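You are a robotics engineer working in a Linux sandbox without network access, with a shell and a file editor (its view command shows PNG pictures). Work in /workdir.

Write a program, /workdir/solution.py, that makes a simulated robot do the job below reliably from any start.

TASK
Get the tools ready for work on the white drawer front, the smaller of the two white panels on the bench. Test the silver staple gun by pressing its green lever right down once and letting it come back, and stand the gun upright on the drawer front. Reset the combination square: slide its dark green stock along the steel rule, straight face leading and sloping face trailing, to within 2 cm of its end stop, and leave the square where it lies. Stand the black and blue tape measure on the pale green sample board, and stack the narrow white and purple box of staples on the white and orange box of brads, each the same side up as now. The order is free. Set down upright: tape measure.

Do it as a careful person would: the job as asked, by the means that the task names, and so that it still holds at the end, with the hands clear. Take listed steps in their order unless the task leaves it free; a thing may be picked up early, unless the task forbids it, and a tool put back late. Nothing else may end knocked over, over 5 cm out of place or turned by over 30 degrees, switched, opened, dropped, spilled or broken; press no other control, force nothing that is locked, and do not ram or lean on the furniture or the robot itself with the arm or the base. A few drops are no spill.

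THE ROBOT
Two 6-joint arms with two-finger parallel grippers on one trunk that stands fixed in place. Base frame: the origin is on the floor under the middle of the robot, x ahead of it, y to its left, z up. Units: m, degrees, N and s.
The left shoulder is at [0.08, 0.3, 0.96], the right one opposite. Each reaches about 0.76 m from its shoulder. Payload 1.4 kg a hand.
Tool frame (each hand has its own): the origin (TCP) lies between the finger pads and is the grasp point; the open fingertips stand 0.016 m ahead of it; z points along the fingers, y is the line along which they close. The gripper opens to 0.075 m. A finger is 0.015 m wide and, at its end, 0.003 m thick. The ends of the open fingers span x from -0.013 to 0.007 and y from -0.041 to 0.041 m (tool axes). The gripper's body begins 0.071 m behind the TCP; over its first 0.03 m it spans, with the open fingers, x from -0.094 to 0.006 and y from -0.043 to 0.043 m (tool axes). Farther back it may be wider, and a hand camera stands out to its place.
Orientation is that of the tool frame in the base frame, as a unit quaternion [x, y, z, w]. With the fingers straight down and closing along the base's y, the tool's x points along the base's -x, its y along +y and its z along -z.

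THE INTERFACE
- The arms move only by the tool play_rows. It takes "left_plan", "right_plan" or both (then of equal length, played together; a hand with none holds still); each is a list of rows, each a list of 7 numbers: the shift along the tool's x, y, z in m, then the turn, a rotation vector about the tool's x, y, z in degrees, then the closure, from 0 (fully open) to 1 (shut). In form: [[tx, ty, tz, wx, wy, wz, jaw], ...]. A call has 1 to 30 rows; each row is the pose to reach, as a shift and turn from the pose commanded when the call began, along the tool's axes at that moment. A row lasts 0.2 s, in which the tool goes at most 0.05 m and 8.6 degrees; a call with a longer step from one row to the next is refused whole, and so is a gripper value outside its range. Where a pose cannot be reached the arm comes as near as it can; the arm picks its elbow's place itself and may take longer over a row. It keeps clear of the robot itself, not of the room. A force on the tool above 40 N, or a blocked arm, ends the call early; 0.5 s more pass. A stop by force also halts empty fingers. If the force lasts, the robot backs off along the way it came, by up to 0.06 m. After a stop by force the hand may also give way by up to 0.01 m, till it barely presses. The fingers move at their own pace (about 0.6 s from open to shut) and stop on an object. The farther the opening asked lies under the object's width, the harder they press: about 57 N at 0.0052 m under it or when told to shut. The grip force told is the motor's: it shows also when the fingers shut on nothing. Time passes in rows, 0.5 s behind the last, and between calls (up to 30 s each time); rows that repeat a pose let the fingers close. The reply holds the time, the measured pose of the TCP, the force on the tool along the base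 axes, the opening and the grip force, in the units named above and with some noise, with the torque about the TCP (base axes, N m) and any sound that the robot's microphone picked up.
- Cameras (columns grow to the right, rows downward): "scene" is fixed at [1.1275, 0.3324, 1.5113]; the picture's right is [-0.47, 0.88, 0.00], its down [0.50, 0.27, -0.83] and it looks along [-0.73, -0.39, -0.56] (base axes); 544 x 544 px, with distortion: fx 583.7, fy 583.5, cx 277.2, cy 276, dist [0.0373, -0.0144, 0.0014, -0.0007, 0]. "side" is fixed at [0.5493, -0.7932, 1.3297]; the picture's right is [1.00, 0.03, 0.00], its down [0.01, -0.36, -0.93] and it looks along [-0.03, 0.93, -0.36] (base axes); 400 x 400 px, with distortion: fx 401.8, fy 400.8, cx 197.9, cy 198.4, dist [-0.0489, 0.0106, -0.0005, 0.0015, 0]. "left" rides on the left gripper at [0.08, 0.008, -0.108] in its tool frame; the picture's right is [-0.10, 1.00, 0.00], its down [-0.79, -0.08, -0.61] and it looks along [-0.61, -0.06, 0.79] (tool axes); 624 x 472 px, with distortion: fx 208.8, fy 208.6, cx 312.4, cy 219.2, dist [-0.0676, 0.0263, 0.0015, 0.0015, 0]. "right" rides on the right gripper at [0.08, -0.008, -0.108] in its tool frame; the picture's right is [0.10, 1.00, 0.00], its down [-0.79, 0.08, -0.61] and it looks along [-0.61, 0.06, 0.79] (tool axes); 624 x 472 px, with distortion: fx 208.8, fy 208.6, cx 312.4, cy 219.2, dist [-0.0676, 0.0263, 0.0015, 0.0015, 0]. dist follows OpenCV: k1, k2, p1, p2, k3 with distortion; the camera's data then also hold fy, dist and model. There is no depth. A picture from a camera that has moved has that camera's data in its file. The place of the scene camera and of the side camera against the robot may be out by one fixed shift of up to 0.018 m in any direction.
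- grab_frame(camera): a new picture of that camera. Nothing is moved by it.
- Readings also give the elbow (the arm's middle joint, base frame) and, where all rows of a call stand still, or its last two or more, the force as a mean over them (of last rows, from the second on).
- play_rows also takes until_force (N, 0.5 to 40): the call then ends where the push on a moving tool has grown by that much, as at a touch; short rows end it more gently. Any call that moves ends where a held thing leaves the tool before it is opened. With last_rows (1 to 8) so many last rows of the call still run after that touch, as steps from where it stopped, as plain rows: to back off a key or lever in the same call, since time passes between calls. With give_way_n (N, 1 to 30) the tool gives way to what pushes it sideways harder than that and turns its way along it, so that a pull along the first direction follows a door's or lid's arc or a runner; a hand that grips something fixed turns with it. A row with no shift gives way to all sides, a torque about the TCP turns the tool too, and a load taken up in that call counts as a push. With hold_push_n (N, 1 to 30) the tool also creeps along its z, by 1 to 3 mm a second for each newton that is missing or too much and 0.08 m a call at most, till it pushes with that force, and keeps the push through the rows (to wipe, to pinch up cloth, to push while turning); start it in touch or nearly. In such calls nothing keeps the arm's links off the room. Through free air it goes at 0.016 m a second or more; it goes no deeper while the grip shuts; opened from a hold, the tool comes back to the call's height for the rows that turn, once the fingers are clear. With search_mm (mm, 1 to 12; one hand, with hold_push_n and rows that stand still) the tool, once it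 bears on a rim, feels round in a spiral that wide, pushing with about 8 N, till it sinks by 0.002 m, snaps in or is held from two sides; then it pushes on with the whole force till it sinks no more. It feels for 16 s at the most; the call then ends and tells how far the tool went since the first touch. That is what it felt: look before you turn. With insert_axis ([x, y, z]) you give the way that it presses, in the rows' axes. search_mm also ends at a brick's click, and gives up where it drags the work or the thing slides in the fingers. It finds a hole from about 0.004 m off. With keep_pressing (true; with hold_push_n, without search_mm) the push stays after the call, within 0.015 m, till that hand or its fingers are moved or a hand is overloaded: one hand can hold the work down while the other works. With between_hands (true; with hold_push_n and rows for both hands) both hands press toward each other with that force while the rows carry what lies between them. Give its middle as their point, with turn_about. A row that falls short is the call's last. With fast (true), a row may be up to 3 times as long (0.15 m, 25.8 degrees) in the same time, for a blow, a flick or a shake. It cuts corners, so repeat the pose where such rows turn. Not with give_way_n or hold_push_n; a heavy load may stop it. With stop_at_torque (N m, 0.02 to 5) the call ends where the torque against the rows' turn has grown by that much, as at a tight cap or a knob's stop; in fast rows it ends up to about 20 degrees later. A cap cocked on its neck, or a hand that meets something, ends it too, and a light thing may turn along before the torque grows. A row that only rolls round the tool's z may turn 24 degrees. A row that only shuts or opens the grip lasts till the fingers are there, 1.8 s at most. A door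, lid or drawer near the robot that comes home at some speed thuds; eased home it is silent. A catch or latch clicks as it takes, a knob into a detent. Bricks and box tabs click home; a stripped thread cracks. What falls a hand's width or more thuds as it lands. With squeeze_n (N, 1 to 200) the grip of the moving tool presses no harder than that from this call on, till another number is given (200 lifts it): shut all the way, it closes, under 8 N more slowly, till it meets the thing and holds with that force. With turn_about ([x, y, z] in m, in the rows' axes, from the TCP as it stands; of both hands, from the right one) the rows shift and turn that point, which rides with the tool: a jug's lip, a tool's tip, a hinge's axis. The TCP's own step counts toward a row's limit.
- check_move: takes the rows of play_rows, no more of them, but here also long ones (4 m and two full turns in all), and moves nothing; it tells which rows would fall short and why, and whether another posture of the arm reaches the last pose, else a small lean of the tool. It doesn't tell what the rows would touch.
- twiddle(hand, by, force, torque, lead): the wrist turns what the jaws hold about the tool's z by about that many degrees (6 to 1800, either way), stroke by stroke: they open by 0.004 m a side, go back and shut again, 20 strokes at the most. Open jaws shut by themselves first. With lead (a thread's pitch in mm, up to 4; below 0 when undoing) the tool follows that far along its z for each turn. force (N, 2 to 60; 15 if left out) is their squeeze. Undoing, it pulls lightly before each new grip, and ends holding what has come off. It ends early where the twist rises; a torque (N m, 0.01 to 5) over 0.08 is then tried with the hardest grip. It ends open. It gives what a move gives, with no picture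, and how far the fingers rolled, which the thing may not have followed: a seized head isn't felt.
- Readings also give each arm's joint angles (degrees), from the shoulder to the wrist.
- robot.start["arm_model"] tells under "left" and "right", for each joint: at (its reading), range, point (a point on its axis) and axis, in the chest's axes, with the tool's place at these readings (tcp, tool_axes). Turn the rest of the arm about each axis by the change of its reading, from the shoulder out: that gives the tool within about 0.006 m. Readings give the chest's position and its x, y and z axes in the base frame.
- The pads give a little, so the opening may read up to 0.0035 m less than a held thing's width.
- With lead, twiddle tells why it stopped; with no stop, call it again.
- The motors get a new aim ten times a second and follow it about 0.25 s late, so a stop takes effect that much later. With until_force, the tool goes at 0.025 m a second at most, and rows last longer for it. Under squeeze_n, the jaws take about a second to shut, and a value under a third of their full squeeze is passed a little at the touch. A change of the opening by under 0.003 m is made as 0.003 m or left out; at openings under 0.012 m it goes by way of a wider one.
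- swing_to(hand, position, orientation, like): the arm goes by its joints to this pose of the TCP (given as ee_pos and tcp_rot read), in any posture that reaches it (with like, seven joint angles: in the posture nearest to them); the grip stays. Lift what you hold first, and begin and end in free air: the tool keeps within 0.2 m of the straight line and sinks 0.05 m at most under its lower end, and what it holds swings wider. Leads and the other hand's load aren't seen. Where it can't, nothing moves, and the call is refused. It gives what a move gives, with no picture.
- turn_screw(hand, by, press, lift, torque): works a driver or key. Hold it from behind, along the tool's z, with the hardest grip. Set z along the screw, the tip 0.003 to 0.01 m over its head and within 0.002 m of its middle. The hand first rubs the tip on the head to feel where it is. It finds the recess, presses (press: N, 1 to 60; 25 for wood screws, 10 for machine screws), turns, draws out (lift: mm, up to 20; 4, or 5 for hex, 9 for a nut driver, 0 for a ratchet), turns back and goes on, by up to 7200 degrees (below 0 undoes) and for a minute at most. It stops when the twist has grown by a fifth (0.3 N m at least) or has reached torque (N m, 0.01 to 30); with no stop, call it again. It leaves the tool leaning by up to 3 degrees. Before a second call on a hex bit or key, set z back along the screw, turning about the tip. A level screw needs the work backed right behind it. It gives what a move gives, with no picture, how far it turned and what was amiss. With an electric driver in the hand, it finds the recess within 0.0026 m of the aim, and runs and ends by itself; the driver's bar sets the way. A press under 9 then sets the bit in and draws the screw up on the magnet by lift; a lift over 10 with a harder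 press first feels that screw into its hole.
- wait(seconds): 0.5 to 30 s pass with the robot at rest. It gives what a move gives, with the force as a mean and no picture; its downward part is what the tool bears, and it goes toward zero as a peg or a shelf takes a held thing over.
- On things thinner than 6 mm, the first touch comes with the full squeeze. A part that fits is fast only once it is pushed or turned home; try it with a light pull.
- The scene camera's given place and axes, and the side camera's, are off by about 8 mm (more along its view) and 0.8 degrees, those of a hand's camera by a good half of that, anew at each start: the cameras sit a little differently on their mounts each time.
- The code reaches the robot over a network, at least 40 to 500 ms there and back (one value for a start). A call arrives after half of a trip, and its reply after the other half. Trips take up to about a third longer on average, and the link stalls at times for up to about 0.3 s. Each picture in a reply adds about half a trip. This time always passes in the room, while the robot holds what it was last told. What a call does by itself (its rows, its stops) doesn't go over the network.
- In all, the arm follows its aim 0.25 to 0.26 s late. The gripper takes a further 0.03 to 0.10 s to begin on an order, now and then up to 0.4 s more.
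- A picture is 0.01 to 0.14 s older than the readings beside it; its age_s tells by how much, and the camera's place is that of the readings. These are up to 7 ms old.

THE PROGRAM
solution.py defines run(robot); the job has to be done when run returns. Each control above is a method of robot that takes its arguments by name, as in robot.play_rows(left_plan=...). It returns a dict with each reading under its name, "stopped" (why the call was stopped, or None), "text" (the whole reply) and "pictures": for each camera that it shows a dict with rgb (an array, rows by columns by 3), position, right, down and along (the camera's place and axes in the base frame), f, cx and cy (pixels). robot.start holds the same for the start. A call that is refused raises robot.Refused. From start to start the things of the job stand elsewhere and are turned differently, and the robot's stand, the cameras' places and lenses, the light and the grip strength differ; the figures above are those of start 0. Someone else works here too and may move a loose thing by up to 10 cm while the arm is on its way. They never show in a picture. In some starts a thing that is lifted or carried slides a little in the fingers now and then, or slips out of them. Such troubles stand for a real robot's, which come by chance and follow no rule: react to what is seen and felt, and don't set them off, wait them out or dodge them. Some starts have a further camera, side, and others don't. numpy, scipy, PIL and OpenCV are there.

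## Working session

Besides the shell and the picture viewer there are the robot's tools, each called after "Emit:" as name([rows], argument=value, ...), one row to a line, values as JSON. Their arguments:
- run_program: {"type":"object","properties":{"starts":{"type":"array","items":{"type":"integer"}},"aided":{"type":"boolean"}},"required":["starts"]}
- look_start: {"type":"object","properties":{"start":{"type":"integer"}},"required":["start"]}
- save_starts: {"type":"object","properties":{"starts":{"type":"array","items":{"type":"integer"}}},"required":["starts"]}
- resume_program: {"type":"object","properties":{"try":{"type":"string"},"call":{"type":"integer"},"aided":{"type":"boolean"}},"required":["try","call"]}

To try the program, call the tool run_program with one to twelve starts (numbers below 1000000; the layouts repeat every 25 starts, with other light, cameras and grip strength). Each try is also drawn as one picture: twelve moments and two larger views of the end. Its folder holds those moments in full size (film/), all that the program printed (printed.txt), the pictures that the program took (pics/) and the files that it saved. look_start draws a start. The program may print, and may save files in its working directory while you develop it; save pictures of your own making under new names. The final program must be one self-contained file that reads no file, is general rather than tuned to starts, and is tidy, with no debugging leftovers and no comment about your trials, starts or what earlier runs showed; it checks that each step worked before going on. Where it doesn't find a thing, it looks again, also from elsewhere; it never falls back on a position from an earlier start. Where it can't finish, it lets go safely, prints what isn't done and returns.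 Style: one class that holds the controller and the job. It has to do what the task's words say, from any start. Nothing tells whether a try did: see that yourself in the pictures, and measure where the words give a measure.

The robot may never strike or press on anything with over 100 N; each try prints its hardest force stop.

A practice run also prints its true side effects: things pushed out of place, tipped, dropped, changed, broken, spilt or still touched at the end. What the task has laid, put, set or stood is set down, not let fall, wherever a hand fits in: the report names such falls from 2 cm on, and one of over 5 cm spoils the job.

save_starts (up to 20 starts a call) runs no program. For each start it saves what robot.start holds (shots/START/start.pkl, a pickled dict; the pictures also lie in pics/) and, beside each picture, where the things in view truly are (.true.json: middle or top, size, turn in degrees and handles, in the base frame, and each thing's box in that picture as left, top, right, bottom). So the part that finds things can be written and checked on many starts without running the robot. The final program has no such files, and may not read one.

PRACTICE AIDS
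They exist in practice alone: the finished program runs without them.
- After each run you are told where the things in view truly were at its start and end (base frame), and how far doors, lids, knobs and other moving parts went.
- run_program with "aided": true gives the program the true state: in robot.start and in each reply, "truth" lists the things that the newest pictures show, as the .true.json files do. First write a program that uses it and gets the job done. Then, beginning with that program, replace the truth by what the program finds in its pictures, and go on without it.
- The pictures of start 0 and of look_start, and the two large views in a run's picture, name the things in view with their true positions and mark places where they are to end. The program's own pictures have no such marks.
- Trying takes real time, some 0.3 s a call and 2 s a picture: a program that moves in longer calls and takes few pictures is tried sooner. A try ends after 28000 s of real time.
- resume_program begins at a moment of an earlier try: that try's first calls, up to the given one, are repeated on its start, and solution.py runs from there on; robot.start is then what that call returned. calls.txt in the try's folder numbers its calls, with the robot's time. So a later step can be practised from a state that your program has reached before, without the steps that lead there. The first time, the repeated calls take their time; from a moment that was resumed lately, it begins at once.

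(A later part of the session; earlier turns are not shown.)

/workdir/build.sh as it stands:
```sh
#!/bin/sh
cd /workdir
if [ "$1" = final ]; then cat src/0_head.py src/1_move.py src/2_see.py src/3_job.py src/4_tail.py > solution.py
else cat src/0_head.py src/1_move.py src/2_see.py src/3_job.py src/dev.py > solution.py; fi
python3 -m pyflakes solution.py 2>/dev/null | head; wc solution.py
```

Emit:
run_program(starts=[157,32,3], aided=true)

```text
start 157: the program ran to its end; ended at 172 s after 85 calls; force stops 0; side effects: none; picture: runs/041_start157/film.png
truly, at the start (base frame, m): staple gun lever middle [0.58, -0.175, 0.985], turned to -0.0 degrees (shut 0.0, open 18.0); staple gun middle [0.58, -0.15, 0.942], turned -90.0 degrees; drawer front middle [0.748, -0.012, 0.889], turned 91.0 degrees; tape measure middle [0.466, -0.075, 0.913], turned 85.0 degrees; painted sample board middle [0.58, -0.185, 0.886], turned -90.0 degrees; square stock middle [0.609, 0.091, 0.888], slid to 0.08 (shut 0.0, open 0.18); staple box middle [0.512, 0.029, 0.892], turned 105.0 degrees; brad box middle [0.48, -0.21, 0.895], turned -90.0 degrees; combination square middle [0.57, 0.08, 0.881], turned -90.0 degrees; lamp lead connector middle [0.725, -0.345, 0.884], turned -90.0 degrees; lamp lead middle [0.73, -0.405, 0.883]; lamp lead splice middle [0.73, -0.48, 0.883], turned -90.0 degrees; lamp lead middle [0.73, -0.555, 0.883]; impact driver battery middle [0.83, -0.38, 0.905], turned 10.0 degrees
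truly, at the end (base frame, m): staple gun lever middle [0.748, -0.081, 0.984], turned to -0.0 degrees (shut 0.0, open 18.0); staple gun middle [0.748, -0.056, 0.941], turned -89.0 degrees; drawer front middle [0.748, -0.012, 0.889], turned 91.0 degrees; tape measure middle [0.466, -0.075, 0.913], turned 85.0 degrees; painted sample board middle [0.581, -0.184, 0.886], turned -90.0 degrees; square stock middle [0.609, 0.091, 0.888], slid to 0.08 (shut 0.0, open 0.18); staple box middle [0.512, 0.029, 0.892], turned 105.0 degrees; brad box middle [0.48, -0.21, 0.895], turned -90.0 degrees; combination square middle [0.57, 0.08, 0.881], turned -90.0 degrees
truly, parts that move: staple gun lever turns from 0 (shut) to 18 (open) degrees: -0 at the start, -0 to 18 on the way, -0 at the end; square stock slides from 0 (shut) to 180 (open) mm: 80 at the start, 80 to 80 on the way, 80 at the end; impact driver direction switch turns from -24 (shut) to 24 (open) degrees: -24 at the start, -24 to -24 on the way, -24 at the end; impact driver trigger slides from 0 (shut) to 8 (open) mm: -0 at the start, -0 to -0 on the way, -0 at the end; impact driver battery left release key turns from 0 (shut) to 8 (open) degrees: -0 at the start, -0 to -0 on the way, -0 at the end; impact driver chuck turns from 0 (shut) to 360 (open) degrees: 0 at the start, 0 to 0 on the way, 0 at the end; third hinge screw slides from 0 (shut) to 12 (open) mm: 0 at the start, 0 to 0 on the way, 0 at the end
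Trying to test the staple gun: stopped in row 3 (right hand): the arm was blocked; the commanded pose is now the measured one.
The tools are ready.

start 32: the program ran to its end; ended at 162 s after 87 calls; force stops 0; side effects: none; picture: runs/041_start32/film.png
truly, at the start (base frame, m): staple gun lever middle [0.58, -0.175, 0.985], turned to -0.0 degrees (shut 0.0, open 18.0); staple gun middle [0.58, -0.15, 0.942], turned -90.0 degrees; drawer front middle [0.748, -0.012, 0.889], turned 91.0 degrees; tape measure middle [0.466, -0.075, 0.913], turned 85.0 degrees; painted sample board middle [0.58, -0.185, 0.886], turned -90.0 degrees; square stock middle [0.609, 0.091, 0.888], slid to 0.08 (shut 0.0, open 0.18); staple box middle [0.512, 0.029, 0.892], turned 105.0 degrees; brad box middle [0.48, -0.21, 0.895], turned -90.0 degrees; combination square middle [0.57, 0.08, 0.881], turned -90.0 degrees; lamp lead connector middle [0.725, -0.345, 0.884], turned -90.0 degrees; lamp lead middle [0.73, -0.405, 0.883]; lamp lead splice middle [0.73, -0.48, 0.883], turned -90.0 degrees; lamp lead middle [0.73, -0.555, 0.883]; cross-head screwdriver middle [0.57, -0.745, 0.895], turned -90.0 degrees; impact driver battery middle [0.83, -0.38, 0.905], turned 10.0 degrees
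truly, at the end (base frame, m): staple gun lever middle [0.748, -0.086, 0.984], turned to -0.0 degrees (shut 0.0, open 18.0); staple gun middle [0.748, -0.061, 0.941], turned -90.0 degrees; drawer front middle [0.748, -0.012, 0.889], turned 91.0 degrees; tape measure middle [0.466, -0.075, 0.913], turned 85.0 degrees; painted sample board middle [0.581, -0.183, 0.886], turned -90.0 degrees; square stock middle [0.609, 0.091, 0.888], slid to 0.08 (shut 0.0, open 0.18); staple box middle [0.512, 0.029, 0.892], turned 105.0 degrees; brad box middle [0.48, -0.21, 0.895], turned -90.0 degrees; combination square middle [0.57, 0.08, 0.881], turned -90.0 degrees
truly, parts that move: staple gun lever turns from 0 (shut) to 18 (open) degrees: -0 at the start, -0 to 18 on the way, -0 at the end; square stock slides from 0 (shut) to 180 (open) mm: 80 at the start, 80 to 80 on the way, 80 at the end; impact driver direction switch turns from -24 (shut) to 24 (open) degrees: -24 at the start, -24 to -24 on the way, -24 at the end; impact driver trigger slides from 0 (shut) to 8 (open) mm: -0 at the start, -0 to -0 on the way, -0 at the end; impact driver battery left release key turns from 0 (shut) to 8 (open) degrees: -0 at the start, -0 to -0 on the way, -0 at the end; third hinge screw slides from 0 (shut) to 12 (open) mm: 0 at the start, 0 to 0 on the way, 0 at the end; fourth hinge screw slides from 0 (shut) to 12 (open) mm: 12 at the start, 12 to 12 on the way, 12 at the end
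Trying to test the staple gun: stopped in row 3 (right hand): the arm was blocked; the commanded pose is now the measured one.
The tools are ready.

start 3: the program ran to its end; ended at 161 s after 88 calls; force stops 0; side effects: none; picture: runs/041_start3/film.png
truly, at the start (base frame, m): staple gun lever middle [0.58, -0.225, 0.985], turned to -0.0 degrees (shut 0.0, open 18.0); staple gun middle [0.58, -0.2, 0.942], turned -90.0 degrees; drawer front middle [0.75, -0.05, 0.889], turned -90.0 degrees; tape measure middle [0.485, -0.096, 0.913], turned 92.0 degrees; painted sample board middle [0.58, -0.235, 0.886], turned -90.0 degrees; square stock middle [0.609, 0.041, 0.888], slid to 0.08 (shut 0.0, open 0.18); staple box middle [0.497, 0.0, 0.892], turned 14.0 degrees; brad box middle [0.48, -0.26, 0.895], turned -90.0 degrees; combination square middle [0.57, 0.03, 0.881], turned -90.0 degrees; lamp lead connector middle [0.725, -0.395, 0.884], turned -90.0 degrees; lamp lead middle [0.73, -0.455, 0.883]; lamp lead splice middle [0.73, -0.53, 0.883], turned -90.0 degrees; lamp lead middle [0.73, -0.605, 0.883]
truly, at the end (base frame, m): staple gun lever middle [0.746, -0.123, 0.984], turned to -0.0 degrees (shut 0.0, open 18.0); staple gun middle [0.747, -0.098, 0.941], turned -91.0 degrees; drawer front middle [0.75, -0.05, 0.889], turned -90.0 degrees; tape measure middle [0.485, -0.096, 0.913], turned 92.0 degrees; painted sample board middle [0.58, -0.234, 0.886], turned -90.0 degrees; square stock middle [0.609, 0.041, 0.888], slid to 0.08 (shut 0.0, open 0.18); staple box middle [0.497, 0.0, 0.892], turned 14.0 degrees; brad box middle [0.48, -0.26, 0.895], turned -90.0 degrees; combination square middle [0.57, 0.03, 0.881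], turned -90.0 degrees
truly, parts that move: staple gun lever turns from 0 (shut) to 18 (open) degrees: -0 at the start, -0 to 17.9 on the way, -0 at the end; square stock slides from 0 (shut) to 180 (open) mm: 80 at the start, 80 to 80 on the way, 80 at the end; impact driver direction switch turns from -24 (shut) to 24 (open) degrees: -24 at the start, -24 to -24 on the way, -24 at the end; impact driver trigger slides from 0 (shut) to 8 (open) mm: -0 at the start, -0 to -0 on the way, -0 at the end; impact driver battery left release key turns from 0 (shut) to 8 (open) degrees: -0 at the start, -0 to -0 on the way, -0 at the end; fourth hinge screw slides from 0 (shut) to 12 (open) mm: 12 at the start, 12 to 12 on the way, 12 at the end; third hinge screw slides from 0 (shut) to 12 (open) mm: 0 at the start, 0 to 0 on the way, 0 at the end
Trying to test the staple gun: stopped in row 4 (right hand): the arm was blocked; the commanded pose is now the measured one.
The tools are ready.
```

```bash
cd /workdir && sh build.sh final && for d in runs/041_*; do echo == $d; awk '/ test_gun/{f=1} /stand_gun/{f=0} f' $d/notes.txt | tail -12 | sed -e 's/press r //' | cut -c1-190; done
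```

```text
 1342  8670 73101 solution.py
== runs/041_start157
  66.7   z 76.8 F [  2.5   5.  -23. ] err [-3.6  3.  -0.3] defl [-1.8 -7.6 -5.  -5.5  4.3 -0. ] Fz 21.9 w 0.023 [0.581, -0.149, 0.942] -90.0 t0 14.7
  68.2   z 74.3 F [  2.6   5.5 -24. ] err [-3.9  3.6 -0.5] defl [-1.9 -8.  -5.  -5.9  4.7  0. ] Fz 23.0 w 0.023 [0.581, -0.149, 0.942] -90.0 t0 15.7
  69.7   z 71.6 F [  2.7   6.1 -25. ] err [-3.8  3.9 -0.7] defl [-2.1 -8.4 -5.1 -6.3  5.   0.1] Fz 23.1 w 0.023 [0.581, -0.148, 0.942] -90.0 t0 16.4
  71.2 TEXT ['heard: thud']
  71.2   z 67.9 F [  2.8   6.8 -26. ] err [-3.8  4.1 -1.7] defl [-2.2 -8.4 -5.9 -6.2  5.2  0.1] Fz 24.6 w 0.023 [0.581, -0.148, 0.942] -90.0 t0 17.1
  72.6   z 64.2 F [  2.9   7.6 -27. ] err [-3.7  4.4 -1.7] defl [-2.5 -8.9 -5.9 -6.6  5.7  0.2] Fz 26.5 w 0.023 [0.582, -0.148, 0.942] -90.0 t0 17.9
  74.1   z 63.4 F [  3.    8.4 -28. ] err [-3.8  4.5  1.2] defl [-2.7 -9.4 -6.9 -6.2  5.9  0.1] Fz 27.7 w 0.023 [0.582, -0.147, 0.942] -90.0 t0 18.0
  75.8 HALT stopped in row 3 (right hand): the arm was blocked; the commanded pose is now the measured one
  77.9 JUMP staple gun [17.  8.  1.] yaw -6.0 tilt 4 R [0.591, -0.217, 0.987] L [0.322, 0.3, 1.104]
  79.8   grip r z 112.6 F [0. 0. 0.] err [ 0.6 -0.5  5.2] defl [-0.2 -0.3 -0.2 -0.2  0.5 -0.5] Fz 0.7 w 0.0601 [0.596, -0.139, 0.942] -96.0 t0 -0.0
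  79.8 FAILED stopped in row 3 (right hand): the arm was blocked; the commanded pose is now the measured one
 109.5 survey#9 (0,) 2s gun 0.94 sta 0.91 fro 0.99 sto 0.88 bra 0.96 tap 0.92 boa 1.00 rul 0.83  gun [-2.2 -9. ] boa [-2.7 -5.2] fro [-4.1 -6. ] rul [-0.9 -3.9] tap [-1.7 -4.5] sta [-2.6 -4.
== runs/041_start3
  63.3   z 80.9 F [  2.2   4.1 -21.5] err [-3.3  1.   0.9] defl [-1.6 -7.3 -4.  -4.9  3.4  0.1] Fz 18.2 w 0.0232 [0.58, -0.199, 0.942] -90.0 t0 12.9
  64.6   z 79.2 F [  2.4   4.7 -23. ] err [-3.3  1.2  1.3] defl [-1.7 -7.6 -4.9 -4.7  3.6  0.2] Fz 20.7 w 0.0232 [0.58, -0.199, 0.942] -90.0 t0 13.4
  65.8   z 75.9 F [  2.5   5.  -24. ] err [-4.3  1.8 -1.3] defl [-1.9 -8.  -4.3 -5.4  4.4  0.2] Fz 21.6 w 0.0232 [0.581, -0.199, 0.942] -90.0 t0 14.1
  67.0   z 73.0 F [  2.6   5.7 -25. ] err [-4.1  2.2 -0.9] defl [-2.1 -8.2 -5.1 -5.2  4.7  0.2] Fz 22.4 w 0.0232 [0.581, -0.198, 0.942] -90.0 t0 15.3
  68.2   z 69.4 F [  2.7   6.3 -26. ] err [-4.4  2.6 -1.6] defl [-2.4 -8.5 -5.2 -5.4  5.7  0.1] Fz 23.8 w 0.0232 [0.581, -0.198, 0.942] -90.0 t0 16.9
  69.4 TEXT ['heard: thud']
  69.4   z 62.6 F [  2.8   7.1 -27. ] err [-4.4  3.1 -4.8] defl [-2.6 -8.7 -5.5 -5.5  6.   0.2] Fz 23.0 w 0.0232 [0.581, -0.198, 0.942] -90.0 t0 17.9
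  71.1 HALT stopped in row 4 (right hand): the arm was blocked; the commanded pose is now the measured one
  72.7 JUMP staple gun [15.  7.  0.] yaw -6.0 tilt 1 R [0.588, -0.275, 0.995] L [0.321, 0.3, 1.103]
  74.5   grip r z 109.6 F [0. 0. 0.] err [-0.   0.   4.5] defl [-0.1 -0.2 -0.4  0.2  0.4 -0.5] Fz 2.4 w 0.06 [0.596, -0.19, 0.942] -96.0 t0 -0.0
  74.5 FAILED stopped in row 4 (right hand): the arm was blocked; the commanded pose is now the measured one
 100.0 survey#9 (0,) 2s gun 0.89 sta 0.89 fro 1.00 sto 0.87 bra 0.93 tap 0.89 boa 1.00 rul 0.92  gun [-2.7 -0.9] boa [-2.9  1.7] fro [-6.4  3.4] rul [-4.   2.9] tap [-3.5  1.9] sta [-4.3  2.
== runs/041_start32
  59.0   z 75.1 F [  2.4   5.  -23. ] err [-3.6  1.4 -0.1] defl [-1.8 -7.6 -5.2 -5.2  3.6 -0. ] Fz 20.9 w 0.023 [0.58, -0.149, 0.942] -90.0 t0 14.4
  60.2   z 72.5 F [  2.5   5.5 -24. ] err [-3.7  2.1 -0.6] defl [-2.  -8.3 -4.6 -6.2  4.4  0.1] Fz 23.3 w 0.023 [0.58, -0.149, 0.942] -90.0 t0 15.7
  61.5   z 70.5 F [  2.6   6.1 -25. ] err [-3.9  2.3  0. ] defl [-2.1 -8.7 -4.8 -6.4  4.6  0.3] Fz 24.4 w 0.023 [0.581, -0.148, 0.942] -90.0 t0 16.4
  62.8   z 65.7 F [  2.7   6.7 -26. ] err [-3.8  2.8 -2.8] defl [-2.2 -8.8 -4.9 -6.9  4.7  0.5] Fz 24.1 w 0.0231 [0.581, -0.148, 0.942] -90.0 t0 16.9
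  64.2 TEXT ['heard: thud']
  64.2   z 61.6 F [  2.8   7.7 -27. ] err [-3.6  3.  -2. ] defl [-2.7 -8.8 -6.  -6.4  5.6  0.2] Fz 25.3 w 0.0231 [0.581, -0.148, 0.942] -90.0 t0 18.0
  65.5   z 60.8 F [  2.9   8.4 -28. ] err [-3.7  3.   1.2] defl [-2.9 -9.7 -6.5 -6.3  5.9  0.1] Fz 27.5 w 0.0231 [0.581, -0.147, 0.942] -90.0 t0 18.0
  69.6 HALT stopped in row 3 (right hand): the arm was blocked; the commanded pose is now the measured one
  71.3 JUMP staple gun [15.  8.  0.] yaw -6.0 tilt 1 R [0.588, -0.216, 0.985] L [0.323, 0.298, 1.105]
  73.0   grip r z 109.0 F [0. 0. 0.] err [ 0.4 -0.1  3.9] defl [-0.1 -0.  -0.6  0.4  0.3 -0.1] Fz 1.4 w 0.0602 [0.596, -0.139, 0.942] -96.0 t0 -0.0
  73.0 FAILED stopped in row 3 (right hand): the arm was blocked; the commanded pose is now the measured one
  98.9 survey#9 (0,) 2s gun 0.98 fro 1.00 sta 0.91 sto 0.90 bra 0.96 tap 0.92 boa 1.00 rul 0.85  gun [-0.8 -5.5] boa [-2.3 -3.4] fro [-2.8 -2.6] rul [-0.8 -1.1] tap [-0.8 -2.4] sta [-1.9 -1.
```

```bash
cd /workdir && sh build.sh final && cp solution.py backup/final_042.py && cp -r src backup/src_042 && diff backup/final_032.py solution.py; awk 'length>120' solution.py
```

```text
 1342  8670 73101 solution.py
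29c29
< STRAIN = 9.5  # a joint that gives way farther than this counts as blocked
---
> STRAIN = 9.3  # how far a push may make a joint give way; much farther, the arm counts as blocked
353a354,361
>     def check_strain(self, hand):
>         """Breaks off the step if a blocked arm backs off by itself, which no reply tells of."""
>         if np.abs(self.read_joints(hand) - self.aim[hand]).max() > STRAIN + 0.3:
>             height = self.true_pose(hand)[2, 3]
>             self.reading = self.robot.wait(seconds=2)
>             if self.true_pose(hand)[2, 3] > height + 0.003:
>                 self.halt(f"the {hand} arm backed off")
> 
899c907
<         if evidence > finds[0][0] + 0.15 and drop > 0.005:
---
>         if evidence > max(finds[0][0] + 0.15, 0.5) and drop > 0.005:
1158a1167
>         down = 0.35 * np.tan(np.radians(lean)) * axis - Z  # a push partly along the fingers spares the wrist
1161c1170
<             for force in (8, 12, 16, 19, 21.5, *range(23, 31)):
---
>             for force in (8, 12, 16, 19, 21.5, *range(23, 30)):
1164c1173
<                 push = np.r_[force * (0.3 * min(deeper / 0.052, 1) * inward - Z), 0.65 * min(force / 12, 1) * axis]
---
>                 push = np.r_[force * (0.3 * min(deeper / 0.052, 1) * inward + down), 0.65 * min(force / 12, 1) * axis]
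1168a1178
>                 self.check_strain(hand)
```

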